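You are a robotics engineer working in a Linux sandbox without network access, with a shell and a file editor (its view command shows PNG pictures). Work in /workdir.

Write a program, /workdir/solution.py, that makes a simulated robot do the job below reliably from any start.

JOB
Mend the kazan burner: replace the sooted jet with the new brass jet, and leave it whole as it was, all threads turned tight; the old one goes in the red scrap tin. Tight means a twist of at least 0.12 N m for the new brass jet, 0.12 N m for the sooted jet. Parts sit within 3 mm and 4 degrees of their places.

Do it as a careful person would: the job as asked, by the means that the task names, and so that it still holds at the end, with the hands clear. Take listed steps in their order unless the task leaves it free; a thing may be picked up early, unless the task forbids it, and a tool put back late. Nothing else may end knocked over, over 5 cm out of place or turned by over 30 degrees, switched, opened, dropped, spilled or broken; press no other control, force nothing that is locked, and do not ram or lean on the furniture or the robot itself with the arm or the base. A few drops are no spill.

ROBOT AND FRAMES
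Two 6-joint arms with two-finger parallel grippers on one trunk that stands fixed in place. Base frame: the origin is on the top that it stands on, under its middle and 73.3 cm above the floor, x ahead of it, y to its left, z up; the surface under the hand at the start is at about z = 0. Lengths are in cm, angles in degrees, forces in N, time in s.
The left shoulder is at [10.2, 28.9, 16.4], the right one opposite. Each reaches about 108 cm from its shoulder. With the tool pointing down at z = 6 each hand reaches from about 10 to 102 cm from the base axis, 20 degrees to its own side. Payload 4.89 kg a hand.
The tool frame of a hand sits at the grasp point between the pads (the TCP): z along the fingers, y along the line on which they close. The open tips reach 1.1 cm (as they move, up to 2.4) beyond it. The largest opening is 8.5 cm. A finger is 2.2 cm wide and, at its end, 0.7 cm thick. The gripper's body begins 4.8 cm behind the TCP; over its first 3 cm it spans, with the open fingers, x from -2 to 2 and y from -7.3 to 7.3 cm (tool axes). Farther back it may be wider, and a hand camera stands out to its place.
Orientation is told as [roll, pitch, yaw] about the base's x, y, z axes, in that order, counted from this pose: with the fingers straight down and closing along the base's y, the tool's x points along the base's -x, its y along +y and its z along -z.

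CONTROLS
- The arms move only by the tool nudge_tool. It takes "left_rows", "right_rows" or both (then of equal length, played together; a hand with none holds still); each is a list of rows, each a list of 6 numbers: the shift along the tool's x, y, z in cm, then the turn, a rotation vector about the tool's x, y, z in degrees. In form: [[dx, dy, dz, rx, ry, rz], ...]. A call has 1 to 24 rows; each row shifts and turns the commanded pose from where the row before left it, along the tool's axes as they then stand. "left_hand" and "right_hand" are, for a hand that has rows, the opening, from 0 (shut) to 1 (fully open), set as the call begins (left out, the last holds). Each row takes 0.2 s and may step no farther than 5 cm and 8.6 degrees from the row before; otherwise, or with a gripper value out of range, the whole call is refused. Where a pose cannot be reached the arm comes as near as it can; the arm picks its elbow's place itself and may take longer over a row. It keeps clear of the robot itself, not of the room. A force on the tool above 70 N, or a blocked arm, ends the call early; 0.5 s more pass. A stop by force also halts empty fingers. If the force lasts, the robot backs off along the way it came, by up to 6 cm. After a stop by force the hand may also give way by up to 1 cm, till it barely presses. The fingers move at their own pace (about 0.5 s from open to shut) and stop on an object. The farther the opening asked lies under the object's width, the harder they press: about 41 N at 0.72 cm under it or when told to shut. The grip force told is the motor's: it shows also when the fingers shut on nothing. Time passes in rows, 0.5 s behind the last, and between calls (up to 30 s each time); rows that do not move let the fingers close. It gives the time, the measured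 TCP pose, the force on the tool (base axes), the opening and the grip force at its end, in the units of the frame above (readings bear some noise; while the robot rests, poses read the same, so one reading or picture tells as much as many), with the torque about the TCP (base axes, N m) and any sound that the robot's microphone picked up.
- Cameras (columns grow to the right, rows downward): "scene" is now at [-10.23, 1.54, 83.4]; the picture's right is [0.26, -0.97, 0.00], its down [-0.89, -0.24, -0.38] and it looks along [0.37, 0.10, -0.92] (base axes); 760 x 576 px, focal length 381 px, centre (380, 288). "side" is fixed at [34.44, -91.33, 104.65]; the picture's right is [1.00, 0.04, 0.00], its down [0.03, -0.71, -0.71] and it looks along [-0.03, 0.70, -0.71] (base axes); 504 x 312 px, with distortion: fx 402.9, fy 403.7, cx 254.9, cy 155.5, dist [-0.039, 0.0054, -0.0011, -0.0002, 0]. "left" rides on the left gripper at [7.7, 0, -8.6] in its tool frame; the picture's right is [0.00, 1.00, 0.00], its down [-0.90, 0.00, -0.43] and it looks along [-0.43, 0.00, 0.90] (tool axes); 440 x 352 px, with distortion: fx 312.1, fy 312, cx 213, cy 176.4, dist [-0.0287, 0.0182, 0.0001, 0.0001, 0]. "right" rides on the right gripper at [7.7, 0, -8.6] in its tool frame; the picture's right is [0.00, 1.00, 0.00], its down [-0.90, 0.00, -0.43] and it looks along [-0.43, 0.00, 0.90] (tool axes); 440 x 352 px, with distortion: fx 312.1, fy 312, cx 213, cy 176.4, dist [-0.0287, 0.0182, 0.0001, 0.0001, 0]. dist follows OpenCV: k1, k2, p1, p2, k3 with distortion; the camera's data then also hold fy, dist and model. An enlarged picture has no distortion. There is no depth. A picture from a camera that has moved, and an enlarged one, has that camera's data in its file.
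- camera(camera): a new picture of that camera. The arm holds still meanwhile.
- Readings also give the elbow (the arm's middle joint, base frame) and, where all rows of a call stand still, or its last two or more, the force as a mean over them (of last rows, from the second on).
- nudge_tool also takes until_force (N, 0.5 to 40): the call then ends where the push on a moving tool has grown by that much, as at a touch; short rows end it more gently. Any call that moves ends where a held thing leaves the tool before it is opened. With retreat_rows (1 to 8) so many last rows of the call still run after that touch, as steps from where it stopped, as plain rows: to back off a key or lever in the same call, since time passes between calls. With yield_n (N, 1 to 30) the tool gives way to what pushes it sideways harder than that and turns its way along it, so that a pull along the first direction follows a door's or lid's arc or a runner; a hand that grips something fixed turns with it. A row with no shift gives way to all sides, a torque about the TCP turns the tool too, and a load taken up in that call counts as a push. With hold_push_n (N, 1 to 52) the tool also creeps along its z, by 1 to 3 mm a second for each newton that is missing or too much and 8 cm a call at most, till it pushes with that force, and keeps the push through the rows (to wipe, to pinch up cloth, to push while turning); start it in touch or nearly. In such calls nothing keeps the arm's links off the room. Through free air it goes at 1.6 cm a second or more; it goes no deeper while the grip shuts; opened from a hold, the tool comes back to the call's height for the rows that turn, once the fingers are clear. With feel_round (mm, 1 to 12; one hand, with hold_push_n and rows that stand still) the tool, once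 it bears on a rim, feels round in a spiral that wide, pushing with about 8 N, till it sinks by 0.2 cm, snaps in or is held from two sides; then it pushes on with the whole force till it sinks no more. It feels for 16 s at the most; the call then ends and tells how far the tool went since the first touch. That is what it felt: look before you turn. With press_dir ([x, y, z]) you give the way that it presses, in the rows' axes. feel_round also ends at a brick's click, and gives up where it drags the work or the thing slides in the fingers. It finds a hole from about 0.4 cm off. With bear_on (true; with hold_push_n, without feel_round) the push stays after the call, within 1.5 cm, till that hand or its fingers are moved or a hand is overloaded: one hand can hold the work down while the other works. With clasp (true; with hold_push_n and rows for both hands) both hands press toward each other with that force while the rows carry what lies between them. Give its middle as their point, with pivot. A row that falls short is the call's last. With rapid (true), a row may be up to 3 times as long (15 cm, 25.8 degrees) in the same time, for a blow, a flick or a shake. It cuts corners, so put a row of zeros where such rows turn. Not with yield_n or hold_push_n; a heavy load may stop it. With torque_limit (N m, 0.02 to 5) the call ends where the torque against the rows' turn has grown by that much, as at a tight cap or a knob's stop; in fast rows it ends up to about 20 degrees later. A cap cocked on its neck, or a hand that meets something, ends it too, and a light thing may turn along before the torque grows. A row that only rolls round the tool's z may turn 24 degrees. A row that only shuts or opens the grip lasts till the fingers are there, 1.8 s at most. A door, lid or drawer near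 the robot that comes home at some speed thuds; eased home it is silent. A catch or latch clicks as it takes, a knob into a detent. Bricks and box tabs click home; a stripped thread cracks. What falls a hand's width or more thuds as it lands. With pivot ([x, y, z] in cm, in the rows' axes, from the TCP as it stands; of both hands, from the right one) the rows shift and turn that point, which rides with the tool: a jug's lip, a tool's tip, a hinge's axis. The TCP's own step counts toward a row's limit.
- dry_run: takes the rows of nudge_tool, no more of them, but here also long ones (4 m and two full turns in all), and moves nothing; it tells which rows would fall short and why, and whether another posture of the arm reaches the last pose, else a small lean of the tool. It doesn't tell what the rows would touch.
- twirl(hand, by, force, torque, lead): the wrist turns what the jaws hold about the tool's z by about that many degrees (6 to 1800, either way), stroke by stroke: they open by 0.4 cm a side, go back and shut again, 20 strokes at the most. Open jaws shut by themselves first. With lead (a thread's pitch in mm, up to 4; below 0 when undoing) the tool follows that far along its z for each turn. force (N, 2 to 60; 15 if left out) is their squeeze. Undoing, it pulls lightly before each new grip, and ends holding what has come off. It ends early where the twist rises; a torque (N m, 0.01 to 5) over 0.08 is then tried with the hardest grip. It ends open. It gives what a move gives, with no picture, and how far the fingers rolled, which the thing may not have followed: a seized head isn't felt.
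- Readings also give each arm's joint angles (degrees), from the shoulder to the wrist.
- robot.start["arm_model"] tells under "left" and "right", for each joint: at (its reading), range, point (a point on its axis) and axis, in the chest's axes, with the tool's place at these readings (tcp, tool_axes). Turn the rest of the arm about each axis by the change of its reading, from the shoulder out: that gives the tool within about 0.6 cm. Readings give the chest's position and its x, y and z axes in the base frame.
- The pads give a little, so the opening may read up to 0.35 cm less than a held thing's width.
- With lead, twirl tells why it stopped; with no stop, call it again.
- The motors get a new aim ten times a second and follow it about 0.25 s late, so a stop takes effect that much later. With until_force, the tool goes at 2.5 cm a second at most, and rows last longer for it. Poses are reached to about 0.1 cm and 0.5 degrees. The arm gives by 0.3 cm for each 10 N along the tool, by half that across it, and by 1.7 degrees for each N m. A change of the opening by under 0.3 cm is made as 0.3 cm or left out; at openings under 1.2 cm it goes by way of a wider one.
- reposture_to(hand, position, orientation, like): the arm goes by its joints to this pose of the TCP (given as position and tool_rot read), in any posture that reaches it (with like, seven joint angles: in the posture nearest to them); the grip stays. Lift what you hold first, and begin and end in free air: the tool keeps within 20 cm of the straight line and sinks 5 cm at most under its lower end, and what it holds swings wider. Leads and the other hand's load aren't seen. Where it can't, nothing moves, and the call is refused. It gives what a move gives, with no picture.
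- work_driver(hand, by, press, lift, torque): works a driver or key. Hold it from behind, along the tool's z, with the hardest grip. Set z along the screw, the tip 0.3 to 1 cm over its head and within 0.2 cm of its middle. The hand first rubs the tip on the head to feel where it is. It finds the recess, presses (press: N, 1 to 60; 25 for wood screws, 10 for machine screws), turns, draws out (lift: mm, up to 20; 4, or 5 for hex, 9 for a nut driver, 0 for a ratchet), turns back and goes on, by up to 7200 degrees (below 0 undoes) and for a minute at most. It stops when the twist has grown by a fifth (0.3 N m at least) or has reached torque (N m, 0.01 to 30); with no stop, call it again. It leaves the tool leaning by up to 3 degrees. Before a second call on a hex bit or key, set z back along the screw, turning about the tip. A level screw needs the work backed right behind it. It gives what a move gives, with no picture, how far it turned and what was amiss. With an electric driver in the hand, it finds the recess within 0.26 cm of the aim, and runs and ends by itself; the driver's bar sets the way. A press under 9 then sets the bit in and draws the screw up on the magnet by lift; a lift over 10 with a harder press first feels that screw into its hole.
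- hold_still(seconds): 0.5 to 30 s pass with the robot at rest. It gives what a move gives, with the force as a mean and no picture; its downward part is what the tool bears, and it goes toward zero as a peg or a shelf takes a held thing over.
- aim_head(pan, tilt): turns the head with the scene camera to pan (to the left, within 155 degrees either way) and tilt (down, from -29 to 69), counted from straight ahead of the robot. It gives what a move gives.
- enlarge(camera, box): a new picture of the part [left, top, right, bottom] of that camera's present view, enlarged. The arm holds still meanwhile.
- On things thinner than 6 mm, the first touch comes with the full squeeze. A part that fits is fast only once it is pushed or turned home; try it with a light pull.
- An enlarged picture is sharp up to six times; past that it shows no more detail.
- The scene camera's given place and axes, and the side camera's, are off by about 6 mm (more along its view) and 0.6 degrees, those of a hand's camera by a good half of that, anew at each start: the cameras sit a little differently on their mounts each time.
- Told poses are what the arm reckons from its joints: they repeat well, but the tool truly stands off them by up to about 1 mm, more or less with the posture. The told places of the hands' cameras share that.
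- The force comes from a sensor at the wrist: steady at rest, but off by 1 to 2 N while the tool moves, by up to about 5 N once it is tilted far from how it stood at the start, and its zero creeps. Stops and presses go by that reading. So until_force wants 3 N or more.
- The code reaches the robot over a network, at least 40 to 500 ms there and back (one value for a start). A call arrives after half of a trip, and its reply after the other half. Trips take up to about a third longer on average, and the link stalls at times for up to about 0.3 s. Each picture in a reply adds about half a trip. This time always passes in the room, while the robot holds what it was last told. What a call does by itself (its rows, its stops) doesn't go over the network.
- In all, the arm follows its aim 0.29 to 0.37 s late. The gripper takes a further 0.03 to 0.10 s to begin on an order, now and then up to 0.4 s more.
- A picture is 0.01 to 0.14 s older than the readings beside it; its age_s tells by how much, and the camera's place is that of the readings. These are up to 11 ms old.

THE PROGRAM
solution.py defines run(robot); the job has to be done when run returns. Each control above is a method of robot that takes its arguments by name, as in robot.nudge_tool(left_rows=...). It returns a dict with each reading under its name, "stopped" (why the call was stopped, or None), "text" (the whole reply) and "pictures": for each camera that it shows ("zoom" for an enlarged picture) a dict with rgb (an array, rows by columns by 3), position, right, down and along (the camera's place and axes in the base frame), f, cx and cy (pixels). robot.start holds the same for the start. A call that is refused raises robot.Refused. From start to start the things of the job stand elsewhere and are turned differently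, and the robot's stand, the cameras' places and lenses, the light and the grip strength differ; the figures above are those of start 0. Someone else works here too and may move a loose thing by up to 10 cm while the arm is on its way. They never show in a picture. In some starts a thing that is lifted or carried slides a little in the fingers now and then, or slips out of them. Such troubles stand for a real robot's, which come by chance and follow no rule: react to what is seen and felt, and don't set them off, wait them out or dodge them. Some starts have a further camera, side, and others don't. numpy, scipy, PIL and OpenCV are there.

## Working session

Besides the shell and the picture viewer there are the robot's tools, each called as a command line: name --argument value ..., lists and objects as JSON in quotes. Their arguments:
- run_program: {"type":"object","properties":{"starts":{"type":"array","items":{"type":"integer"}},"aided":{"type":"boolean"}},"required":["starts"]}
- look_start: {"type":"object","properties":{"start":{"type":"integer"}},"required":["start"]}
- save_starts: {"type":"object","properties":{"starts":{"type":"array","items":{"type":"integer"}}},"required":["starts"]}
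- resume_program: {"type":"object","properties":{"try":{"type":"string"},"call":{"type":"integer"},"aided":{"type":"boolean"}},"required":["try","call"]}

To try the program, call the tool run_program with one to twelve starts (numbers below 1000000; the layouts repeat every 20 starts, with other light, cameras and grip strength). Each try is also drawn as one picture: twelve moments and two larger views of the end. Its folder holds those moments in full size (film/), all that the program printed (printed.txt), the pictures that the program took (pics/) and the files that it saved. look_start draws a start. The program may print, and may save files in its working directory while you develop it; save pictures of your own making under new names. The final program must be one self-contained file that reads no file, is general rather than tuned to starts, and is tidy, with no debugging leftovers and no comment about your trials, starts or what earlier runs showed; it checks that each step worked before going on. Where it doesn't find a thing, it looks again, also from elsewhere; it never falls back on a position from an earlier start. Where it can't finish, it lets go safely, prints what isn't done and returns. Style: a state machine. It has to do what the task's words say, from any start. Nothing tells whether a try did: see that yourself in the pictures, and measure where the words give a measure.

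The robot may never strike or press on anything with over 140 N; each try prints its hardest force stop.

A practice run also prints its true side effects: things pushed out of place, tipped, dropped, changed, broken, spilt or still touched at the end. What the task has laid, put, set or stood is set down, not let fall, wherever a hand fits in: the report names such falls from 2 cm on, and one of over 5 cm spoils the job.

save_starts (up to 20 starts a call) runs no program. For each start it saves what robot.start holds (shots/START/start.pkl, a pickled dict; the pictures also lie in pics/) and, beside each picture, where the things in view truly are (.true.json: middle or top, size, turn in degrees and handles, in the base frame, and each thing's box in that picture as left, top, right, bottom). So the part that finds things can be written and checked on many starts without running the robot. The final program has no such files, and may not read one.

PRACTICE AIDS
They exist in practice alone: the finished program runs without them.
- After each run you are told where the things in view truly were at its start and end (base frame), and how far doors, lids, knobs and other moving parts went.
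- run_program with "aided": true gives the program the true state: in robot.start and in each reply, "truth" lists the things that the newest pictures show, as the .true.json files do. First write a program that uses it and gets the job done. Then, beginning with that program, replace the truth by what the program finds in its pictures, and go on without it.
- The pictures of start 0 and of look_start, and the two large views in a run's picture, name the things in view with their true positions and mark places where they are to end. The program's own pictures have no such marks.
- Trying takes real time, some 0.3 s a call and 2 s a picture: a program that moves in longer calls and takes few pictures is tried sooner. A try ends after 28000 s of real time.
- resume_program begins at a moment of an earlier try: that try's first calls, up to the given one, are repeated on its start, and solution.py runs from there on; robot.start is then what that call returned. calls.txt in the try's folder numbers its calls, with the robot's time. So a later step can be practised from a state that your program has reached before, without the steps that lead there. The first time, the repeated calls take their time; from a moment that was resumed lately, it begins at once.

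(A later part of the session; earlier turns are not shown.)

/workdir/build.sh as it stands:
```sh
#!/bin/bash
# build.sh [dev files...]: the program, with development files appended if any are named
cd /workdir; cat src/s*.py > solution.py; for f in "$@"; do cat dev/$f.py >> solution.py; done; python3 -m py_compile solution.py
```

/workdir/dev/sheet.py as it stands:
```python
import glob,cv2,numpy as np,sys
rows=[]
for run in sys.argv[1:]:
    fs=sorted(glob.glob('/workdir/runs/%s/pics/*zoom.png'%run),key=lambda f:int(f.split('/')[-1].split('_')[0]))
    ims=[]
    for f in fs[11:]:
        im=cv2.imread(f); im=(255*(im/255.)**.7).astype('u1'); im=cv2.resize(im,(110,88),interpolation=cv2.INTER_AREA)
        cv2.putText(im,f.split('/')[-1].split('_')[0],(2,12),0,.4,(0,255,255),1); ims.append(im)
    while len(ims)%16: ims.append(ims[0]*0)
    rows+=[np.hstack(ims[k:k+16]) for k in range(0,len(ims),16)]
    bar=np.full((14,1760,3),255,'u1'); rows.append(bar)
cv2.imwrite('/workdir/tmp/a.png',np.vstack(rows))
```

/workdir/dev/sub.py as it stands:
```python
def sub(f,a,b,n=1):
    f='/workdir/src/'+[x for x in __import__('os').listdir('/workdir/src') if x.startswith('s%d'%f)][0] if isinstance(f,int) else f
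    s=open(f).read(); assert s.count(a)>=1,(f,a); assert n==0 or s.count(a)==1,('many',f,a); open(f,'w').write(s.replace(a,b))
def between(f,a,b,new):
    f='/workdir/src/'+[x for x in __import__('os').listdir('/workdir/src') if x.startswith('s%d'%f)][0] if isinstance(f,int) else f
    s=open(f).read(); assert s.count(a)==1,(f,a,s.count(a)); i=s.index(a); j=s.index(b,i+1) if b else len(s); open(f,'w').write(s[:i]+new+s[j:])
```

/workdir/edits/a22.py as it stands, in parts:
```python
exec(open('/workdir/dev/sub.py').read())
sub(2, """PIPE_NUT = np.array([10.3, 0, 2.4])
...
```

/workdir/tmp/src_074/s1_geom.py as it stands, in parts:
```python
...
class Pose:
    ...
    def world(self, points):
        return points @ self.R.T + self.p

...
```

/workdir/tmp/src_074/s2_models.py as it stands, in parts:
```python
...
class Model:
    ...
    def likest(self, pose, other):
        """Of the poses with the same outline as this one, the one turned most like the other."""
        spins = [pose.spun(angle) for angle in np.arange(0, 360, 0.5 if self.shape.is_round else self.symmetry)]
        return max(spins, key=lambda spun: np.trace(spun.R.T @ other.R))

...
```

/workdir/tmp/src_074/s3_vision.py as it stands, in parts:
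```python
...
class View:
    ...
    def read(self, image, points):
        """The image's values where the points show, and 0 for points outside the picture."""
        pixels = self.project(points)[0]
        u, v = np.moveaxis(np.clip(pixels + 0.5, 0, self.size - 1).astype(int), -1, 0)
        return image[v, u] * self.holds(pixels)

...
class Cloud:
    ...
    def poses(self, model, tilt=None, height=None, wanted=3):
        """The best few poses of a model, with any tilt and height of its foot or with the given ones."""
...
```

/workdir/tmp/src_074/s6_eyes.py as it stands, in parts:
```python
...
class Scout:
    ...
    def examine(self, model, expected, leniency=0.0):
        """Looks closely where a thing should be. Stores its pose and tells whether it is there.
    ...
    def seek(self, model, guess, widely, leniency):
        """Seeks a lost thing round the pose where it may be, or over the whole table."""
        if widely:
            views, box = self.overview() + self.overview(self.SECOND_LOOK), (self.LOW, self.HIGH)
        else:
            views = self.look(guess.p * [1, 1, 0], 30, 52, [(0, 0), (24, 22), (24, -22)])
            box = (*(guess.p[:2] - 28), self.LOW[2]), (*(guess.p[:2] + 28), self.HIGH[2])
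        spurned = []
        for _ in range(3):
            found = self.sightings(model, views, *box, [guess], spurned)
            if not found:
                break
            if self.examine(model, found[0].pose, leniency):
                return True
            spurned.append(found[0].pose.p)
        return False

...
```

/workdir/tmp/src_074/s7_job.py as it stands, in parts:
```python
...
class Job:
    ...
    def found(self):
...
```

run_program --starts '[420,421,422,423,424,425,426,427,428,429]'

```text
start 420: the program ran to its end; ended at 986 s after 470 calls; force stops 0; side effects: none; picture: runs/074_start420/film.png
truly, at the start (base frame, cm): burner head middle [37.0, 15.0, 6.9], turned -90.0 degrees; brass flame ring middle [37.0, 15.0, 10.9], turned -90.0 degrees; flame cap middle [37.0, 15.0, 11.8], turned -90.0 degrees; kazan support ring middle [37.0, 15.0, 13.5], turned -90.0 degrees; new brass jet middle [20.9, -0.3, 1.2], turned 26.0 degrees; gorelka scrap top [28.2, -11.5, 0.4], turned 38.0 degrees; leaflet middle [52.6, -19.3, 13.3], turned -105.0 degrees; red scrap tin middle [28.2, -11.5, 1.3], turned 38.0 degrees
truly, at the end (base frame, cm): burner head middle [37.0, 15.1, 6.9], turned -89.0 degrees; brass flame ring middle [37.1, 15.1, 10.9], turned -90.0 degrees; flame cap middle [37.0, 15.1, 11.8], turned -90.0 degrees; kazan support ring middle [36.9, 15.0, 13.5], turned -90.0 degrees; new brass jet middle [37.0, 15.0, 6.1], turned -165.0 degrees; sooted jet middle [28.3, -11.5, 1.9], turned -164.0 degrees; gorelka scrap top [28.2, -11.5, 0.4], turned 38.0 degrees; red scrap tin middle [28.2, -11.5, 1.3], turned 38.0 degrees; leaflet middle [52.6, -19.3, 13.3], turned -105.0 degrees
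The burner is whole again with the new jet tight, and the old jet is in the tin.

start 421: the program ran to its end; ended at 1112 s after 429 calls; force stops 0; side effects: none; picture: runs/074_start421/film.png
truly, at the start (base frame, cm): burner head middle [37.0, 15.0, 6.9], turned -90.0 degrees; brass flame ring middle [37.0, 15.0, 10.9], turned -90.0 degrees; flame cap middle [37.0, 15.0, 11.8], turned -90.0 degrees; kazan support ring middle [37.0, 15.0, 13.5], turned -90.0 degrees; new brass jet middle [25.0, 0.0, 1.2], turned -105.0 degrees; gorelka scrap top [29.0, -15.0, 0.4], turned -90.0 degrees; leaflet middle [60.0, -19.2, 13.3], turned -84.0 degrees; red scrap tin middle [29.0, -15.0, 1.3], turned -90.0 degrees
truly, at the end (base frame, cm): burner head middle [37.0, 15.0, 6.9], turned -89.0 degrees; brass flame ring middle [37.0, 15.0, 10.9], turned -92.0 degrees; flame cap middle [37.0, 15.1, 11.8], turned -90.0 degrees; kazan support ring middle [37.0, 14.9, 13.5], turned -90.0 degrees; new brass jet middle [37.0, 15.0, 6.1], turned 133.0 degrees; sooted jet middle [29.0, -15.0, 1.9], turned 100.0 degrees; gorelka scrap top [29.0, -15.0, 0.4], turned -90.0 degrees; red scrap tin middle [29.0, -15.0, 1.3], turned -90.0 degrees; leaflet middle [60.0, -19.2, 13.3], turned -84.0 degrees
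The burner is whole again with the new jet tight, and the old jet is in the tin.

start 422: the program ran to its end; ended at 1126 s after 534 calls; force stops 0; side effects: none; picture: runs/074_start422/film.png
truly, at the start (base frame, cm): burner head middle [37.0, 15.0, 6.9], turned -90.0 degrees; brass flame ring middle [37.0, 15.0, 10.9], turned -90.0 degrees; flame cap middle [37.0, 15.0, 11.8], turned -90.0 degrees; kazan support ring middle [37.0, 15.0, 13.5], turned -90.0 degrees; new brass jet middle [27.5, -3.8, 1.2], turned 153.0 degrees; gorelka scrap top [29.0, -15.0, 0.4], turned -90.0 degrees; leaflet middle [65.1, 1.1, 13.3], turned -93.0 degrees; red scrap tin middle [29.0, -15.0, 1.3], turned -90.0 degrees
truly, at the end (base frame, cm): burner head middle [37.0, 15.0, 6.9], turned -91.0 degrees; brass flame ring middle [37.0, 15.0, 10.9], turned -86.0 degrees; flame cap middle [37.1, 15.0, 11.8], turned -91.0 degrees; kazan support ring middle [36.9, 15.1, 13.5], turned -90.0 degrees; new brass jet middle [37.0, 15.0, 6.1], turned -57.0 degrees; sooted jet middle [28.9, -15.4, 1.9], turned 67.0 degrees; gorelka scrap top [28.9, -15.5, 0.4], turned -90.0 degrees; red scrap tin middle [28.9, -15.5, 1.3], turned -90.0 degrees
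The burner is whole again with the new jet tight, and the old jet is in the tin.

start 423: the program ran to its end; ended at 1238 s after 599 calls; force stops 0; side effects: none; picture: runs/074_start423/film.png
truly, at the start (base frame, cm): burner head middle [37.0, 5.0, 6.9], turned -90.0 degrees; brass flame ring middle [37.0, 5.0, 10.9], turned -90.0 degrees; flame cap middle [37.0, 5.0, 11.8], turned -90.0 degrees; kazan support ring middle [37.0, 5.0, 13.5], turned -90.0 degrees; new brass jet middle [24.5, -27.3, 1.2], turned -119.0 degrees; gorelka scrap top [20.4, -3.8, 0.4], turned 74.0 degrees; leaflet middle [62.7, -10.7, 13.3], turned -99.0 degrees
truly, at the end (base frame, cm): burner head middle [37.0, 5.0, 6.9], turned -89.0 degrees; brass flame ring middle [37.0, 5.0, 10.9], turned -90.0 degrees; flame cap middle [36.9, 4.9, 11.8], turned -89.0 degrees; kazan support ring middle [36.9, 4.9, 13.5], turned -90.0 degrees; new brass jet middle [37.0, 5.0, 6.1], turned -75.0 degrees; sooted jet middle [20.4, -3.9, 1.9], turned -132.0 degrees; gorelka scrap top [20.4, -3.8, 0.4], turned 74.0 degrees; red scrap tin middle [20.4, -3.8, 1.3], turned 74.0 degrees
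The burner is whole again with the new jet tight, and the old jet is in the tin.

start 424: the program ran to its end; ended at 1082 s after 508 calls; force stops 0; side effects: none; picture: runs/074_start424/film.png
truly, at the start (base frame, cm): burner head middle [37.0, 5.0, 6.9], turned -90.0 degrees; brass flame ring middle [37.0, 5.0, 10.9], turned -90.0 degrees; flame cap middle [37.0, 5.0, 11.8], turned -90.0 degrees; kazan support ring middle [37.0, 5.0, 13.5], turned -90.0 degrees; new brass jet middle [39.5, -9.8, 1.2], turned 104.0 degrees; gorelka scrap top [20.4, -7.9, 0.4], turned -86.0 degrees; leaflet middle [63.5, -15.4, 13.3], turned -97.0 degrees
truly, at the end (base frame, cm): burner head middle [37.0, 5.0, 6.9], turned -91.0 degrees; brass flame ring middle [37.0, 5.0, 10.9], turned -88.0 degrees; flame cap middle [37.0, 5.1, 11.8], turned -86.0 degrees; kazan support ring middle [37.0, 5.0, 13.5], turned -90.0 degrees; sooted jet middle [20.4, -8.1, 1.9], turned 103.0 degrees; gorelka scrap top [20.4, -7.9, 0.4], turned -86.0 degrees; red scrap tin middle [20.4, -7.9, 1.3], turned -86.0 degrees
The burner is whole again with the new jet tight, and the old jet is in the tin.

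start 425: the program ran to its end; ended at 1085 s after 502 calls; force stops 0; side effects: none; picture: runs/074_start425/film.png
truly, at the start (base frame, cm): burner head middle [37.0, 15.0, 6.9], turned -90.0 degrees; brass flame ring middle [37.0, 15.0, 10.9], turned -90.0 degrees; flame cap middle [37.0, 15.0, 11.8], turned -90.0 degrees; kazan support ring middle [37.0, 15.0, 13.5], turned -90.0 degrees; new brass jet middle [13.4, 4.7, 1.2], turned 82.0 degrees; gorelka scrap top [30.4, -10.1, 0.4], turned 175.0 degrees; leaflet middle [64.3, -15.6, 13.3], turned -85.0 degrees; red scrap tin middle [30.4, -10.1, 1.3], turned 175.0 degrees
truly, at the end (base frame, cm): burner head middle [37.0, 15.0, 6.9], turned -90.0 degrees; brass flame ring middle [37.1, 14.9, 10.9], turned -89.0 degrees; flame cap middle [37.0, 15.0, 11.8], turned -90.0 degrees; kazan support ring middle [37.1, 15.0, 13.5], turned -180.0 degrees; new brass jet middle [37.0, 15.0, 6.1], turned -167.0 degrees; sooted jet middle [30.4, -10.2, 1.9], turned -39.0 degrees; gorelka scrap top [30.4, -10.1, 0.4], turned 175.0 degrees; red scrap tin middle [30.4, -10.1, 1.3], turned 175.0 degrees; leaflet middle [64.3, -15.6, 13.3], turned -85.0 degrees
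The burner is whole again with the new jet tight, and the old jet is in the tin.

start 426: the program ran to its end; ended at 1102 s after 501 calls; force stops 0; side effects: none; picture: runs/074_start426/film.png
truly, at the start (base frame, cm): burner head middle [32.0, 10.0, 6.9], turned -90.0 degrees; brass flame ring middle [32.0, 10.0, 10.9], turned -90.0 degrees; flame cap middle [32.0, 10.0, 11.8], turned -90.0 degrees; kazan support ring middle [32.0, 10.0, 13.5], turned -90.0 degrees; new brass jet middle [30.3, -8.5, 1.2], turned 135.0 degrees; gorelka scrap top [16.0, -14.0, 0.4], turned -15.0 degrees; leaflet middle [59.1, -21.9, 13.3], turned -88.0 degrees
truly, at the end (base frame, cm): burner head middle [32.0, 10.0, 6.9], turned -90.0 degrees; brass flame ring middle [32.0, 9.9, 10.9], turned -82.0 degrees; flame cap middle [32.0, 9.9, 11.8], turned -87.0 degrees; kazan support ring middle [32.0, 9.9, 13.5], turned -90.0 degrees; new brass jet middle [32.0, 10.0, 6.1], turned -137.0 degrees; sooted jet middle [16.1, -13.8, 1.9], turned -30.0 degrees; gorelka scrap top [16.0, -14.0, 0.4], turned -15.0 degrees; red scrap tin middle [16.0, -14.0, 1.3], turned -15.0 degrees
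The burner is whole again with the new jet tight, and the old jet is in the tin.

start 427: the program ran to its end; ended at 1047 s after 475 calls; force stops 0; side effects: none; picture: runs/074_start427/film.png
truly, at the start (base frame, cm): burner head middle [32.0, 10.0, 6.9], turned -90.0 degrees; brass flame ring middle [32.0, 10.0, 10.9], turned -90.0 degrees; flame cap middle [32.0, 10.0, 11.8], turned -90.0 degrees; kazan support ring middle [32.0, 10.0, 13.5], turned -90.0 degrees; new brass jet middle [33.5, -21.9, 1.2], turned -52.0 degrees; gorelka scrap top [30.7, -10.4, 0.4], turned -97.0 degrees; leaflet middle [48.8, -22.5, 13.3], turned -87.0 degrees; red scrap tin middle [30.7, -10.4, 1.3], turned -97.0 degrees
truly, at the end (base frame, cm): burner head middle [32.0, 10.0, 6.9], turned -92.0 degrees; brass flame ring middle [32.1, 9.9, 10.9], turned -87.0 degrees; flame cap middle [32.0, 9.9, 11.8], turned -91.0 degrees; kazan support ring middle [31.9, 10.0, 13.5], turned -91.0 degrees; new brass jet middle [32.0, 10.0, 6.1], turned 116.0 degrees; sooted jet middle [30.7, -10.6, 1.9], turned 121.0 degrees; gorelka scrap top [30.7, -10.4, 0.4], turned -97.0 degrees; red scrap tin middle [30.7, -10.4, 1.3], turned -97.0 degrees; leaflet middle [48.8, -22.5, 13.3], turned -87.0 degrees
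The burner is whole again with the new jet tight, and the old jet is in the tin.

start 428: the program ran to its end; ended at 1281 s after 703 calls; force stops 0; side effects: none; picture: runs/074_start428/film.png
truly, at the start (base frame, cm): burner head middle [37.0, 15.0, 6.9], turned -90.0 degrees; brass flame ring middle [37.0, 15.0, 10.9], turned -90.0 degrees; flame cap middle [37.0, 15.0, 11.8], turned -90.0 degrees; kazan support ring middle [37.0, 15.0, 13.5], turned -90.0 degrees; new brass jet middle [23.5, 10.2, 1.2], turned -19.0 degrees; gorelka scrap top [29.0, -15.0, 0.4], turned -90.0 degrees; leaflet middle [65.4, -3.5, 13.3], turned -90.0 degrees; red scrap tin middle [29.0, -15.0, 1.3], turned -90.0 degrees
truly, at the end (base frame, cm): burner head middle [37.0, 14.9, 6.9], turned -89.0 degrees; brass flame ring middle [37.0, 15.0, 10.9], turned -89.0 degrees; flame cap middle [37.0, 14.9, 11.8], turned -90.0 degrees; kazan support ring middle [37.0, 15.0, 13.5], turned 180.0 degrees; new brass jet middle [37.0, 15.0, 6.1], turned -86.0 degrees; sooted jet middle [29.1, -14.9, 1.6], turned -150.0 degrees; gorelka scrap top [29.0, -15.0, 0.4], turned -90.0 degrees; red scrap tin middle [29.0, -15.0, 1.3], turned -90.0 degrees
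The burner is whole again with the new jet tight, and the old jet is in the tin.

start 429: the program ran to its end; ended at 1194 s after 502 calls; force stops 0; side effects: none; picture: runs/074_start429/film.png
truly, at the start (base frame, cm): burner head middle [32.0, 10.0, 6.9], turned -90.0 degrees; brass flame ring middle [32.0, 10.0, 10.9], turned -90.0 degrees; flame cap middle [32.0, 10.0, 11.8], turned -90.0 degrees; kazan support ring middle [32.0, 10.0, 13.5], turned -90.0 degrees; new brass jet middle [9.5, -3.6, 1.2], turned 35.0 degrees; gorelka scrap top [22.2, -9.8, 0.4], turned 55.0 degrees; leaflet middle [56.6, -15.7, 13.3], turned -86.0 degrees
truly, at the end (base frame, cm): burner head middle [32.1, 10.0, 6.9], turned -89.0 degrees; brass flame ring middle [32.1, 10.0, 10.9], turned -90.0 degrees; flame cap middle [32.0, 10.0, 11.8], turned -91.0 degrees; kazan support ring middle [32.0, 10.0, 13.5], turned -90.0 degrees; new brass jet middle [32.0, 10.0, 6.1], turned -166.0 degrees; sooted jet middle [22.2, -9.7, 1.9], turned 73.0 degrees; gorelka scrap top [22.2, -9.8, 0.4], turned 55.0 degrees; red scrap tin middle [22.2, -9.8, 1.3], turned 55.0 degrees; leaflet middle [56.6, -15.7, 13.3], turned -86.0 degrees
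The burner is whole again with the new jet tight, and the old jet is in the tin.
```

```bash
cd /workdir; cat dev/seq.py; python3 dev/seq.py $(cd runs; ls -d 074_*); for s in 307 308 311 313; do echo == $s; grep -E 'support ring' runs/073_start$s/log.txt | grep -E 'seen|DROP|plan' | sed 's/  */ /g; s/ag .* true/true/; s/rival.*//; s/cpu[0-9.]*//' | cut -c1-140; done
```

```text
"""seq.py RUN...: pictures after the survey that are wide (searches), and the end views side by side"""
import glob,json,sys,cv2,numpy as np
ends=[]
for run in sys.argv[1:]:
    fs=sorted(glob.glob('/workdir/runs/%s/pics/*zoom.json'%run),key=lambda f:int(f.split('/')[-1].split('_')[0]))
    wide=[int(f.split('/')[-1].split('_')[0]) for f in fs[11:] if json.load(open(f))['f']<420]
    print(run,len(fs),'wide',wide,open('/workdir/runs/%s/printed.txt'%run).read()[:40])
    im=cv2.imread('/workdir/runs/%s/film.png'%run)[600:1000,140:540].copy(); im=cv2.resize(im,(340,340),interpolation=cv2.INTER_AREA); cv2.putText(im,run[-3:],(4,20),0,.7,(0,255,255),2); ends.append(im)
while len(ends)%5: ends.append(ends[0]*0)
cv2.imwrite('/workdir/tmp/ends.png',np.vstack([np.hstack(ends[k:k+5]) for k in range(0,len(ends),5)]))
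074_start420 63 wide [] The burner is whole again with the new j
074_start421 61 wide [] The burner is whole again with the new j
074_start422 84 wide [130, 134, 139, 199, 203, 208, 304, 308, 312] The burner is whole again with the new j
074_start423 80 wide [151, 155, 160] The burner is whole again with the new j
074_start424 69 wide [] The burner is whole again with the new j
074_start425 68 wide [492, 496, 500] The burner is whole again with the new j
074_start426 67 wide [] The burner is whole again with the new j
074_start427 63 wide [] The burner is whole again with the new j
074_start428 99 wide [139, 143, 148, 397, 401, 405, 461, 465, 469, 697, 701, 705] The burner is whole again with the new j
074_start429 67 wide [] The burner is whole again with the new j
== 307
 seen v15-16 support ring True (32.05 10.11 11.78) t0.1 y-90 true t0 y-90.0 
 135 plan support ring the table  lean 0 pick (32.05 3.80 14.96) l0.0 s0 place (58.00 58.00 0.00) t0.0 y-90 
 DROP support ring rho 4.4 (35.83 5.96 18.52) l0.2 s-0
 seen v20-21 support ring True (36.81 17.15 6.74) t48.6 y101 true t49 y-68.0 
 207 plan support ring the table  lean 0 pick (36.13 24.06 5.50) l48.6 s11 place (60.00 58.00 0.00) t0.0 y131 
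 seen v60-61 support ring True (59.95 58.10 -0.07) t0.1 y130 true t0 y-50.0 
 831 plan support ring its seat  lean 0 pick (55.13 54.01 3.16) l0.0 s-50 place (32.01 10.12 11.80) t0.0 y-90 
 DROP support ring rho 10.7 (44.19 15.91 18.34) l0.4 s65
 seen v65-66 support ring True (40.14 22.24 0.41) t2.8 y-128 true t3 y52.0 
 seen v73-74 support ring True (40.16 22.24 0.41) t2.8 y-128 true t3 y52.0 
 978 plan support ring the table  lean 0 pick (35.28 26.25 3.53) l2.8 s52 place (60.00 58.00 0.00) t0.0 y-128 
 seen v79-80 support ring True (59.98 58.11 -0.04) t0.1 y-128 true t0 y52.0 
 1093 plan support ring its seat  lean 0 pick (56.12 53.11 3.16) l0.0 s-38 place (32.01 10.12 11.80) t0.0 y-90 
 seen v81-82 support ring True (32.04 10.20 11.73) t0.2 y-90 true t0 y90.0 
== 308
 seen v15-16 support ring True (37.05 14.98 11.69) t0.3 y-90 true t0 y-90.0 
 120 plan support ring the table  lean 0 pick (37.06 8.69 14.96) l0.0 s-0 place (64.00 58.00 0.00) t0.0 y-90 
 DROP support ring rho 7.8 (42.86 13.92 18.45) l0.2 s-0
 seen v20-21 support ring True (43.93 18.34 6.79) t50.3 y99 true t51 y-76.0 
 202 plan support ring the table  lean 0 pick (41.90 19.33 13.47) l50.3 s-81 place (62.00 56.00 0.00) t0.0 y129 
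 seen v62-63 support ring True (61.95 56.20 -0.03) t0.3 y129 true t0 y-51.0 
 881 plan support ring its seat  lean 0 pick (57.01 52.26 3.16) l0.0 s-51 place (37.03 15.01 11.80) t0.0 y-90 
 seen v64-67 support ring True (63.22 62.70 -0.09) t0.3 y-141 true t0 y-51.0 
 928 plan support ring its seat  lean 0 pick (58.31 58.72 3.16) l0.0 s129 place (37.03 15.01 11.80) t0.0 y-90 
 DROP support ring rho 9.5 (47.07 26.78 18.44) l0.4 s-26
 seen v71-72 support ring True (42.25 19.54 6.94) t54.2 y-121 true t52 y144.0 
 1014 plan support ring the table  lean 15 pick (49.14 17.75 6.68) l67.0 s66 place (62.00 56.00 0.00) t0.0 y-177 
 seen v75-76 support ring True (61.75 56.07 -0.08) t0.2 y-177 true t0 y93.0 
 1069 plan support ring its seat  lean 0 pick (55.44 55.71 3.16) l0.0 s-87 place (37.03 15.01 11.80) t0.0 y-90 
 seen v77-78 support ring True (37.15 15.03 11.70) t0.4 y-90 true t0 y180.0 
== 311
 seen v15-16 support ring True (32.13 10.00 11.76) t0.3 y-90 true t0 y-90.0 
 136 plan support ring the table  lean 0 pick (32.16 3.70 14.96) l0.0 s0 place (40.00 58.00 0.00) t0.0 y-90 
 DROP support ring rho 4.9 (35.37 7.28 18.47) l0.7 s-0
 seen v20-21 support ring True (39.86 19.31 5.53) t38.5 y1 true t39 y-82.0 
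 224 plan support ring the table  lean 0 pick (41.83 15.45 11.09) l38.5 s1 place (60.00 58.00 0.00) t0.0 y1 
 seen v67-68 support ring True (60.04 57.97 -0.03) t0.2 y2 true t0 y-89.0 
 1108 plan support ring its seat  lean 0 pick (60.22 51.66 3.16) l0.0 s2 place (32.10 9.99 11.80) t0.0 y-90 
 DROP support ring rho 3.5 (28.83 11.18 18.47) l0.7 s-83
 seen v72-73 support ring True (39.16 17.76 6.42) t47.3 y102 true t47 y-179.0 
 1202 plan support ring the table  lean 15 pick (38.47 24.76 6.13) l35.6 s15 place (60.00 58.00 0.00) t0.0 y132 
 seen v76-77 support ring True (60.07 58.00 -0.04) t0.2 y132 true t0 y-138.0 
 1258 plan support ring its seat  lean 0 pick (55.38 53.78 3.16) l0.0 s-48 place (32.10 9.99 11.80) t0.0 y-90 
 seen v78-79 support ring True (32.27 9.96 11.75) t0.1 y-90 true t0 y0.0 
== 313
 seen v14-15 support ring True (36.87 14.97 11.76) t0.1 y-90 true t0 y-90.0 
 126 plan support ring the table  lean 0 pick (36.87 8.67 14.96) l0.0 s0 place (36.00 62.00 0.00) t0.0 y-90 
 DROP support ring rho 3.3 (38.65 11.43 18.43) l0.5 s-0
 seen v19-20 support ring True (47.61 24.27 0.49) t3.0 y-160 true t3 y-70.0 
 seen v34-35 support ring True (47.62 24.31 0.41) t3.1 y-160 true t3 y-70.0 
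 395 plan support ring the table  lean 0 pick (45.64 30.35 3.44) l3.1 s20 place (42.00 -30.00 0.00) t0.0 y-160 
 seen v63-64 support ring True (42.12 -29.90 -0.06) t0.2 y-160 true t0 y-70.0 
 955 plan support ring its seat  lean 0 pick (36.18 -32.03 3.16) l0.0 s-70 place (36.88 14.98 11.80) t0.0 y-90 
 DROP support ring rho 8.5 (38.83 1.06 18.38) l0.2 s-14
 seen v68-69 support ring True (40.46 8.41 6.83) t51.5 y85 true t51 y6.0 
 1034 plan support ring the table  lean 15 pick (39.90 1.68 4.83) l44.3 s-11 place (64.00 58.00 0.00) t0.0 y85 
 seen v72-73 support ring True (63.89 57.94 0.03) t0.1 y85 true t0 y-5.0 
 1098 plan support ring its seat  lean 0 pick (57.61 58.46 3.16) l0.0 s85 place (36.88 14.98 11.80) t0.0 y-90 
 seen v74-75 support ring True (36.81 14.90 11.77) t0.2 y-90 true t0 y180.0 
```

View /workdir/tmp/ends.png

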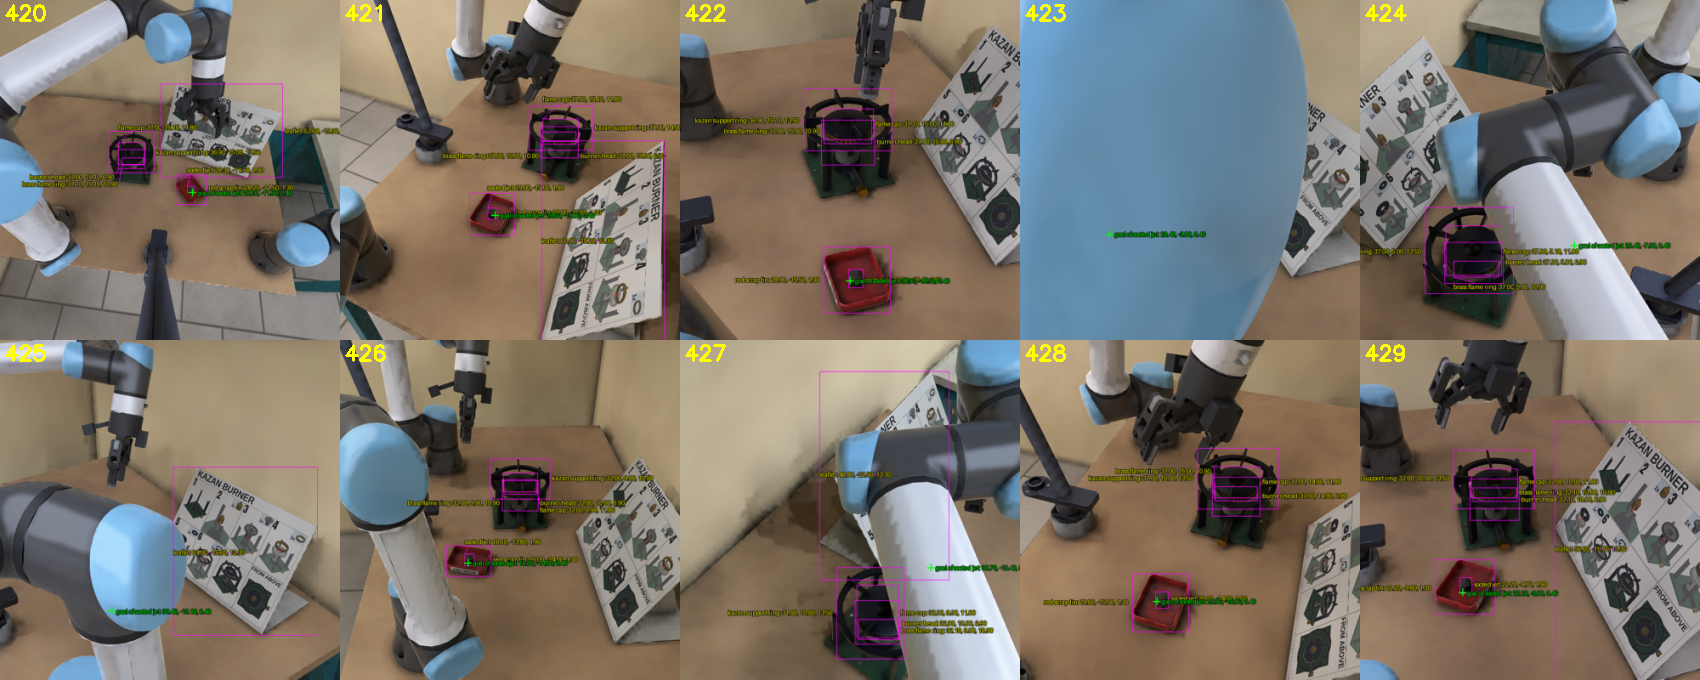

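```bash
cd /workdir; cat > edits/a23.py <<'E'
exec(open('/workdir/dev/sub.py').read())
sub(6, '''            if self.examine(model, found[0].pose, leniency):
                return True
''', '''            if self.examine(model, found[0].pose, leniency):
                self.world.poses[model] = model.likest(self.world.poses[model], guess)
                return True
''')
E
python3 edits/a23.py
sed -i 's/^_DROP, _OFF.*/_DROP, _OFF, _CYCLES, _RHO, _SALT = (RING,), (RING,), 2, (3.0, 30.0), 2/' dev/x_gap.py; ./build.sh hook x_gap
```

```text
(no output)
```

run_program --starts '[307,308,311,313]' --aided true

```text
start 307: the program ran to its end; ended at 850 s after 456 calls; force stops 0; side effects: none; picture: runs/075_start307/film.png
truly, at the start (base frame, cm): burner head middle [32.0, 10.0, 6.9], turned -90.0 degrees; brass flame ring middle [32.0, 10.0, 10.9], turned -90.0 degrees; flame cap middle [32.0, 10.0, 11.8], turned -90.0 degrees; kazan support ring middle [32.0, 10.0, 13.5], turned -90.0 degrees; new brass jet middle [33.5, -21.9, 1.2], turned -52.0 degrees; gorelka scrap top [30.7, -10.4, 0.4], turned -97.0 degrees; leaflet middle [48.8, -22.5, 13.3], turned -87.0 degrees; red scrap tin middle [30.7, -10.4, 1.3], turned -97.0 degrees
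truly, at the end (base frame, cm): burner head middle [32.0, 10.1, 6.9], turned -90.0 degrees; brass flame ring middle [32.0, 10.1, 10.9], turned -90.0 degrees; flame cap middle [32.0, 10.0, 11.8], turned -90.0 degrees; kazan support ring middle [31.9, 10.1, 13.5], turned -90.0 degrees; new brass jet middle [33.5, -21.9, 1.2], turned -52.0 degrees; sooted jet middle [32.0, 10.0, 6.1], turned -90.0 degrees; gorelka scrap top [30.7, -10.4, 0.4], turned -97.0 degrees
Stopped (DONE). Not done: the new jet is not tight on the burner; the old jet is not in the tin.

start 308: the program ran to its end; ended at 658 s after 353 calls; force stops 0; side effects: none; picture: runs/075_start308/film.png
truly, at the start (base frame, cm): burner head middle [37.0, 15.0, 6.9], turned -90.0 degrees; brass flame ring middle [37.0, 15.0, 10.9], turned -90.0 degrees; flame cap middle [37.0, 15.0, 11.8], turned -90.0 degrees; kazan support ring middle [37.0, 15.0, 13.5], turned -90.0 degrees; new brass jet middle [23.5, 10.2, 1.2], turned -19.0 degrees; gorelka scrap top [29.0, -15.0, 0.4], turned -90.0 degrees; leaflet middle [65.4, -3.5, 13.3], turned -90.0 degrees; red scrap tin middle [29.0, -15.0, 1.3], turned -90.0 degrees
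truly, at the end (base frame, cm): burner head middle [37.0, 15.0, 6.9], turned -90.0 degrees; brass flame ring middle [37.0, 15.0, 10.9], turned -90.0 degrees; flame cap middle [36.9, 14.9, 11.8], turned -91.0 degrees; kazan support ring middle [37.0, 15.0, 13.5], turned -90.0 degrees; new brass jet middle [23.5, 10.2, 1.2], turned -19.0 degrees; sooted jet middle [37.0, 15.0, 6.1], turned -90.0 degrees; gorelka scrap top [29.0, -15.0, 0.4], turned -90.0 degrees
Stopped (DONE). Not done: the new jet is not tight on the burner; the old jet is not in the tin.

start 311: the program ran to its end; ended at 1073 s after 517 calls; force stops 0; side effects: none; picture: runs/075_start311/film.png
truly, at the start (base frame, cm): burner head middle [32.0, 10.0, 6.9], turned -90.0 degrees; brass flame ring middle [32.0, 10.0, 10.9], turned -90.0 degrees; flame cap middle [32.0, 10.0, 11.8], turned -90.0 degrees; kazan support ring middle [32.0, 10.0, 13.5], turned -90.0 degrees; new brass jet middle [13.0, 5.3, 1.2], turned 107.0 degrees; gorelka scrap top [13.7, -10.9, 0.4], turned 93.0 degrees; leaflet middle [54.5, -13.0, 13.3], turned -90.0 degrees
truly, at the end (base frame, cm): burner head middle [32.0, 9.9, 6.9], turned -96.0 degrees; brass flame ring middle [32.1, 9.9, 10.9], turned -93.0 degrees; flame cap middle [32.1, 9.9, 11.8], turned -88.0 degrees; kazan support ring middle [32.1, 9.9, 13.5], turned -90.0 degrees; new brass jet middle [13.0, 5.3, 1.2], turned 107.0 degrees; sooted jet middle [32.0, 10.0, 6.1], turned -90.0 degrees; gorelka scrap top [13.7, -10.9, 0.4], turned 93.0 degrees
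Stopped (DONE). Not done: the new jet is not tight on the burner; the old jet is not in the tin.

start 313: the program ran to its end; ended at 890 s after 433 calls; force stops 0; side effects: none; picture: runs/075_start313/film.png
truly, at the start (base frame, cm): burner head middle [37.0, 15.0, 6.9], turned -90.0 degrees; brass flame ring middle [37.0, 15.0, 10.9], turned -90.0 degrees; flame cap middle [37.0, 15.0, 11.8], turned -90.0 degrees; kazan support ring middle [37.0, 15.0, 13.5], turned -90.0 degrees; new brass jet middle [16.4, -6.1, 1.2], turned 37.0 degrees; gorelka scrap top [29.0, -15.0, 0.4], turned -90.0 degrees; leaflet middle [64.6, -20.3, 13.3], turned -90.0 degrees; red scrap tin middle [29.0, -15.0, 1.3], turned -90.0 degrees
truly, at the end (base frame, cm): burner head middle [36.9, 15.0, 6.9], turned -91.0 degrees; brass flame ring middle [36.9, 15.0, 10.9], turned -87.0 degrees; flame cap middle [36.9, 15.0, 11.8], turned -89.0 degrees; kazan support ring middle [37.0, 15.1, 13.5], turned -90.0 degrees; new brass jet middle [16.4, -6.1, 1.2], turned 37.0 degrees; sooted jet middle [37.0, 15.0, 6.1], turned -90.0 degrees; gorelka scrap top [29.0, -15.0, 0.4], turned -90.0 degrees
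Stopped (DONE). Not done: the new jet is not tight on the burner; the old jet is not in the tin.
```

```bash
cd /workdir; cat runs/075_*/log.txt | grep -c ' dropped '; ./build.sh; cp -r src tmp/src_076; cp solution.py tmp/solution_076.py; wc -l solution.py; awk 'length>120' solution.py | wc -l; grep -n -E 'truth|pickle|open\(|_log|start[0-9]' solution.py; diff tmp/solution_074.py solution.py; head -22 solution.py
```

```text
16
1862 solution.py
0
1454a1455
>                 self.world.poses[model] = model.likest(self.world.poses[model], guess)
"""Mends the kazan burner: strips it, swaps the sooted jet for the brass one and builds it up again.

The left arm does the work and its hand camera does the looking. Every thing is found by fitting
its model to pictures, before it is taken and again after it is put down, and the next step is
always chosen from what was last seen. Lengths are in cm, angles in degrees, forces in N.
"""
import functools
import heapq
import itertools
from collections import Counter, defaultdict, namedtuple

import cv2
import numpy as np
from scipy import ndimage
from scipy.spatial.transform import Rotation

# ------------------------------------------------------------------------------------ geometry

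X, Y, Z = np.eye(3)
DOWN = np.diag([-1.0, 1.0, -1.0])
```

run_program --starts '[430,431,432,433,434,435,436,437,438,439]'

```text
start 430: the program ran to its end; ended at 1196 s after 569 calls; force stops 0; side effects: none; picture: runs/076_start430/film.png
truly, at the start (base frame, cm): burner head middle [32.0, 10.0, 6.9], turned -90.0 degrees; brass flame ring middle [32.0, 10.0, 10.9], turned -90.0 degrees; flame cap middle [32.0, 10.0, 11.8], turned -90.0 degrees; kazan support ring middle [32.0, 10.0, 13.5], turned -90.0 degrees; new brass jet middle [25.1, -1.7, 1.2], turned 84.0 degrees; sooted jet middle [32.0, 10.0, 6.1], turned -90.0 degrees; gorelka scrap top [28.4, -13.1, 0.4], turned -7.0 degrees; leaflet middle [57.0, -22.2, 13.3], turned -86.0 degrees; red scrap tin middle [28.4, -13.1, 1.3], turned -7.0 degrees
truly, at the end (base frame, cm): burner head middle [32.1, 10.0, 6.9], turned -89.0 degrees; flame cap middle [32.1, 9.9, 11.8], turned -89.0 degrees; kazan support ring middle [32.0, 9.9, 13.5], turned -90.0 degrees; new brass jet middle [32.0, 10.0, 6.1], turned -104.0 degrees; sooted jet middle [28.4, -13.2, 1.9], turned -176.0 degrees; gorelka scrap top [28.4, -13.1, 0.4], turned -7.0 degrees; red scrap tin middle [28.4, -13.1, 1.3], turned -7.0 degrees; leaflet middle [57.0, -22.2, 13.3], turned -86.0 degrees
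The burner is whole again with the new jet tight, and the old jet is in the tin.

start 431: the program ran to its end; ended at 1018 s after 478 calls; force stops 0; side effects: none; picture: runs/076_start431/film.png
truly, at the start (base frame, cm): burner head middle [32.0, 10.0, 6.9], turned -90.0 degrees; brass flame ring middle [32.0, 10.0, 10.9], turned -90.0 degrees; flame cap middle [32.0, 10.0, 11.8], turned -90.0 degrees; kazan support ring middle [32.0, 10.0, 13.5], turned -90.0 degrees; new brass jet middle [13.0, 5.3, 1.2], turned 107.0 degrees; gorelka scrap top [13.7, -10.9, 0.4], turned 93.0 degrees; leaflet middle [54.5, -13.0, 13.3], turned -90.0 degrees
truly, at the end (base frame, cm): burner head middle [32.0, 10.0, 6.9], turned -90.0 degrees; brass flame ring middle [32.0, 10.0, 10.9], turned -88.0 degrees; flame cap middle [31.9, 9.9, 11.8], turned -91.0 degrees; kazan support ring middle [31.9, 9.9, 13.5], turned -89.0 degrees; new brass jet middle [32.0, 10.0, 6.1], turned -126.0 degrees; sooted jet middle [13.6, -11.0, 1.9], turned -61.0 degrees; gorelka scrap top [13.7, -10.9, 0.4], turned 93.0 degrees; red scrap tin middle [13.7, -10.9, 1.3], turned 93.0 degrees
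The burner is whole again with the new jet tight, and the old jet is in the tin.

start 432: the program ran to its end; ended at 1192 s after 456 calls; force stops 0; side effects: none; picture: runs/076_start432/film.png
truly, at the start (base frame, cm): burner head middle [32.0, 10.0, 6.9], turned -90.0 degrees; brass flame ring middle [32.0, 10.0, 10.9], turned -90.0 degrees; flame cap middle [32.0, 10.0, 11.8], turned -90.0 degrees; kazan support ring middle [32.0, 10.0, 13.5], turned -90.0 degrees; new brass jet middle [14.1, -11.2, 1.2], turned -139.0 degrees; leaflet middle [55.9, -7.2, 13.3], turned -99.0 degrees; red scrap tin middle [27.8, -8.6, 1.3], turned 48.0 degrees
truly, at the end (base frame, cm): burner head middle [32.0, 9.9, 6.9], turned -89.0 degrees; brass flame ring middle [32.1, 9.9, 10.9], turned -89.0 degrees; flame cap middle [32.1, 9.9, 11.8], turned -88.0 degrees; kazan support ring middle [32.0, 10.0, 13.5], turned -90.0 degrees; new brass jet middle [32.0, 10.0, 6.1], turned 73.0 degrees; sooted jet middle [27.8, -8.7, 1.9], turned 178.0 degrees; gorelka scrap top [27.8, -8.6, 0.4], turned 48.0 degrees; red scrap tin middle [27.8, -8.6, 1.3], turned 48.0 degrees; leaflet middle [55.9, -7.2, 13.3], turned -99.0 degrees
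The burner is whole again with the new jet tight, and the old jet is in the tin.

start 433: the program ran to its end; ended at 1255 s after 493 calls; force stops 0; side effects: none; picture: runs/076_start433/film.png
truly, at the start (base frame, cm): burner head middle [37.0, 15.0, 6.9], turned -90.0 degrees; brass flame ring middle [37.0, 15.0, 10.9], turned -90.0 degrees; flame cap middle [37.0, 15.0, 11.8], turned -90.0 degrees; kazan support ring middle [37.0, 15.0, 13.5], turned -90.0 degrees; new brass jet middle [16.4, -6.1, 1.2], turned 37.0 degrees; gorelka scrap top [29.0, -15.0, 0.4], turned -90.0 degrees; leaflet middle [64.6, -20.3, 13.3], turned -90.0 degrees; red scrap tin middle [29.0, -15.0, 1.3], turned -90.0 degrees
truly, at the end (base frame, cm): burner head middle [37.0, 15.0, 6.9], turned -91.0 degrees; brass flame ring middle [37.0, 15.0, 10.9], turned -90.0 degrees; flame cap middle [37.0, 15.0, 11.8], turned -90.0 degrees; kazan support ring middle [37.0, 15.0, 13.5], turned -90.0 degrees; new brass jet middle [37.0, 15.0, 6.1], turned -110.0 degrees; sooted jet middle [29.1, -15.1, 1.9], turned -80.0 degrees; gorelka scrap top [29.0, -15.0, 0.4], turned -90.0 degrees; red scrap tin middle [29.0, -15.0, 1.3], turned -90.0 degrees; leaflet middle [64.6, -20.3, 13.3], turned -90.0 degrees
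The burner is whole again with the new jet tight, and the old jet is in the tin.

start 434: the program ran to its end; ended at 1469 s after 627 calls; force stops 0; side effects: none; picture: runs/076_start434/film.png
truly, at the start (base frame, cm): burner head middle [32.0, 10.0, 6.9], turned -90.0 degrees; brass flame ring middle [32.0, 10.0, 10.9], turned -90.0 degrees; flame cap middle [32.0, 10.0, 11.8], turned -90.0 degrees; kazan support ring middle [32.0, 10.0, 13.5], turned -90.0 degrees; new brass jet middle [25.2, -11.3, 1.2], turned 130.0 degrees; gorelka scrap top [12.9, -4.0, 0.4], turned 88.0 degrees; leaflet middle [57.8, -6.3, 13.3], turned -90.0 degrees
truly, at the end (base frame, cm): burner head middle [31.9, 10.1, 6.9], turned -90.0 degrees; brass flame ring middle [31.9, 10.1, 10.9], turned -74.0 degrees; flame cap middle [32.0, 10.1, 11.8], turned -93.0 degrees; kazan support ring middle [31.9, 10.0, 13.5], turned -90.0 degrees; new brass jet middle [32.0, 10.0, 6.1], turned -106.0 degrees; sooted jet middle [12.8, -3.9, 1.9], turned -151.0 degrees; gorelka scrap top [12.9, -4.0, 0.4], turned 88.0 degrees; red scrap tin middle [12.9, -4.0, 1.3], turned 88.0 degrees
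The burner is whole again with the new jet tight, and the old jet is in the tin.

start 435: the program ran to its end; ended at 1045 s after 457 calls; force stops 0; side effects: none; picture: runs/076_start435/film.png
truly, at the start (base frame, cm): burner head middle [32.0, 10.0, 6.9], turned -90.0 degrees; brass flame ring middle [32.0, 10.0, 10.9], turned -90.0 degrees; flame cap middle [32.0, 10.0, 11.8], turned -90.0 degrees; kazan support ring middle [32.0, 10.0, 13.5], turned -90.0 degrees; new brass jet middle [32.0, -8.8, 1.2], turned -95.0 degrees; gorelka scrap top [14.1, -8.9, 0.4], turned -26.0 degrees; leaflet middle [52.8, -5.9, 13.3], turned -90.0 degrees
truly, at the end (base frame, cm): burner head middle [32.0, 10.0, 6.9], turned -89.0 degrees; brass flame ring middle [32.0, 10.0, 10.9], turned -91.0 degrees; flame cap middle [31.9, 10.0, 11.8], turned -90.0 degrees; kazan support ring middle [32.0, 10.0, 13.5], turned -90.0 degrees; new brass jet middle [32.0, 10.0, 6.1], turned -152.0 degrees; sooted jet middle [14.1, -8.9, 1.9], turned -1.0 degrees; gorelka scrap top [14.1, -8.9, 0.4], turned -26.0 degrees; red scrap tin middle [14.1, -8.9, 1.3], turned -26.0 degrees
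The burner is whole again with the new jet tight, and the old jet is in the tin.

start 436: the program ran to its end; ended at 1311 s after 593 calls; force stops 0; side effects: none; picture: runs/076_start436/film.png
truly, at the start (base frame, cm): burner head middle [32.0, 10.0, 6.9], turned -90.0 degrees; brass flame ring middle [32.0, 10.0, 10.9], turned -90.0 degrees; flame cap middle [32.0, 10.0, 11.8], turned -90.0 degrees; kazan support ring middle [32.0, 10.0, 13.5], turned -90.0 degrees; new brass jet middle [14.8, -2.3, 1.2], turned -162.0 degrees; gorelka scrap top [25.3, -6.7, 0.4], turned -35.0 degrees; leaflet middle [57.3, -15.0, 13.3], turned -96.0 degrees; red scrap tin middle [25.3, -6.7, 1.3], turned -35.0 degrees
truly, at the end (base frame, cm): burner head middle [32.0, 10.0, 6.9], turned -88.0 degrees; brass flame ring middle [32.0, 10.0, 10.9], turned -90.0 degrees; flame cap middle [32.0, 10.0, 11.8], turned 38.0 degrees; kazan support ring middle [31.9, 10.0, 13.5], turned -90.0 degrees; new brass jet middle [32.0, 10.0, 6.1], turned -130.0 degrees; sooted jet middle [25.3, -6.7, 1.9], turned -32.0 degrees; gorelka scrap top [25.3, -6.7, 0.4], turned -35.0 degrees; red scrap tin middle [25.3, -6.7, 1.3], turned -35.0 degrees; leaflet middle [57.3, -15.0, 13.3], turned -96.0 degrees
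The burner is whole again with the new jet tight, and the old jet is in the tin.

start 437: the program ran to its end; ended at 1016 s after 476 calls; force stops 0; side effects: none; picture: runs/076_start437/film.png
truly, at the start (base frame, cm): burner head middle [37.0, 15.0, 6.9], turned -90.0 degrees; brass flame ring middle [37.0, 15.0, 10.9], turned -90.0 degrees; flame cap middle [37.0, 15.0, 11.8], turned -90.0 degrees; kazan support ring middle [37.0, 15.0, 13.5], turned -90.0 degrees; new brass jet middle [19.1, -2.4, 1.2], turned 170.0 degrees; sooted jet middle [37.0, 15.0, 6.1], turned -90.0 degrees; gorelka scrap top [25.5, -12.0, 0.4], turned 76.0 degrees; leaflet middle [64.3, -7.3, 13.3], turned -86.0 degrees
truly, at the end (base frame, cm): burner head middle [36.9, 15.0, 6.9], turned -92.0 degrees; brass flame ring middle [37.0, 15.0, 10.9], turned -90.0 degrees; flame cap middle [37.0, 15.0, 11.8], turned -91.0 degrees; kazan support ring middle [37.0, 15.1, 13.5], turned -90.0 degrees; new brass jet middle [37.0, 15.0, 6.1], turned -104.0 degrees; sooted jet middle [25.5, -12.0, 1.9], turned -81.0 degrees; gorelka scrap top [25.5, -12.0, 0.4], turned 76.0 degrees; red scrap tin middle [25.5, -12.0, 1.3], turned 76.0 degrees
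The burner is whole again with the new jet tight, and the old jet is in the tin.

start 438: the program ran to its end; ended at 1050 s after 501 calls; force stops 0; side effects: none; picture: runs/076_start438/film.png
truly, at the start (base frame, cm): burner head middle [37.0, 15.0, 6.9], turned -90.0 degrees; brass flame ring middle [37.0, 15.0, 10.9], turned -90.0 degrees; flame cap middle [37.0, 15.0, 11.8], turned -90.0 degrees; kazan support ring middle [37.0, 15.0, 13.5], turned -90.0 degrees; new brass jet middle [19.5, -10.4, 1.2], turned 177.0 degrees; gorelka scrap top [34.0, -4.0, 0.4], turned -86.0 degrees; leaflet middle [61.0, -0.6, 13.3], turned -99.0 degrees; red scrap tin middle [34.0, -4.0, 1.3], turned -86.0 degrees
truly, at the end (base frame, cm): burner head middle [37.0, 15.0, 6.9], turned -88.0 degrees; brass flame ring middle [36.9, 15.0, 10.9], turned -90.0 degrees; flame cap middle [37.0, 15.1, 11.8], turned -90.0 degrees; kazan support ring middle [37.0, 15.0, 13.5], turned -90.0 degrees; new brass jet middle [37.0, 15.0, 6.1], turned -45.0 degrees; sooted jet middle [34.0, -4.1, 1.9], turned -43.0 degrees; gorelka scrap top [34.0, -4.0, 0.4], turned -86.0 degrees; red scrap tin middle [34.0, -4.0, 1.3], turned -86.0 degrees; leaflet middle [61.0, -0.6, 13.3], turned -99.0 degrees
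The burner is whole again with the new jet tight, and the old jet is in the tin.

start 439: the program ran to its end; ended at 1241 s after 594 calls; force stops 0; side effects: none; picture: runs/076_start439/film.png
truly, at the start (base frame, cm): burner head middle [32.0, 10.0, 6.9], turned -90.0 degrees; brass flame ring middle [32.0, 10.0, 10.9], turned -90.0 degrees; flame cap middle [32.0, 10.0, 11.8], turned -90.0 degrees; kazan support ring middle [32.0, 10.0, 13.5], turned -90.0 degrees; new brass jet middle [41.7, -8.4, 1.2], turned -108.0 degrees; gorelka scrap top [12.4, -9.5, 0.4], turned 99.0 degrees; leaflet middle [60.8, -6.9, 13.3], turned -91.0 degrees
truly, at the end (base frame, cm): burner head middle [32.0, 10.0, 6.9], turned -91.0 degrees; brass flame ring middle [31.9, 10.0, 10.9], turned -87.0 degrees; flame cap middle [32.1, 10.0, 11.8], turned -90.0 degrees; kazan support ring middle [32.0, 10.0, 13.5], turned -90.0 degrees; new brass jet middle [32.0, 10.0, 6.1], turned 169.0 degrees; sooted jet middle [12.4, -9.5, 1.9], turned -134.0 degrees; gorelka scrap top [12.4, -9.5, 0.4], turned 99.0 degrees; red scrap tin middle [12.4, -9.5, 1.3], turned 99.0 degrees
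The burner is whole again with the new jet tight, and the old jet is in the tin.
```

```bash
cd /workdir; python3 dev/seq.py $(cd runs; ls -d 076_*); python3 dev/sheet.py 076_start430 076_start434 076_start436 076_start439; cmp solution.py runs/076_start439/solution.py && echo 'solution.py is the tried one'
```

```text
076_start430 80 wide [187, 191, 195, 253, 257, 261, 527, 531, 535] The burner is whole again with the new j
076_start431 63 wide [] The burner is whole again with the new j
076_start432 65 wide [] The burner is whole again with the new j
076_start433 72 wide [443, 447, 452, 474, 479, 483] The burner is whole again with the new j
076_start434 89 wide [177, 182, 186, 279, 283, 288] The burner is whole again with the new j
076_start435 63 wide [] The burner is whole again with the new j
076_start436 90 wide [202, 206, 210, 284, 289, 293, 334, 338, 342] The burner is whole again with the new j
076_start437 63 wide [] The burner is whole again with the new j
076_start438 68 wide [489, 493, 497] The burner is whole again with the new j
076_start439 85 wide [105, 109, 114, 473, 477, 481] The burner is whole again with the new j
solution.py is the tried one
```

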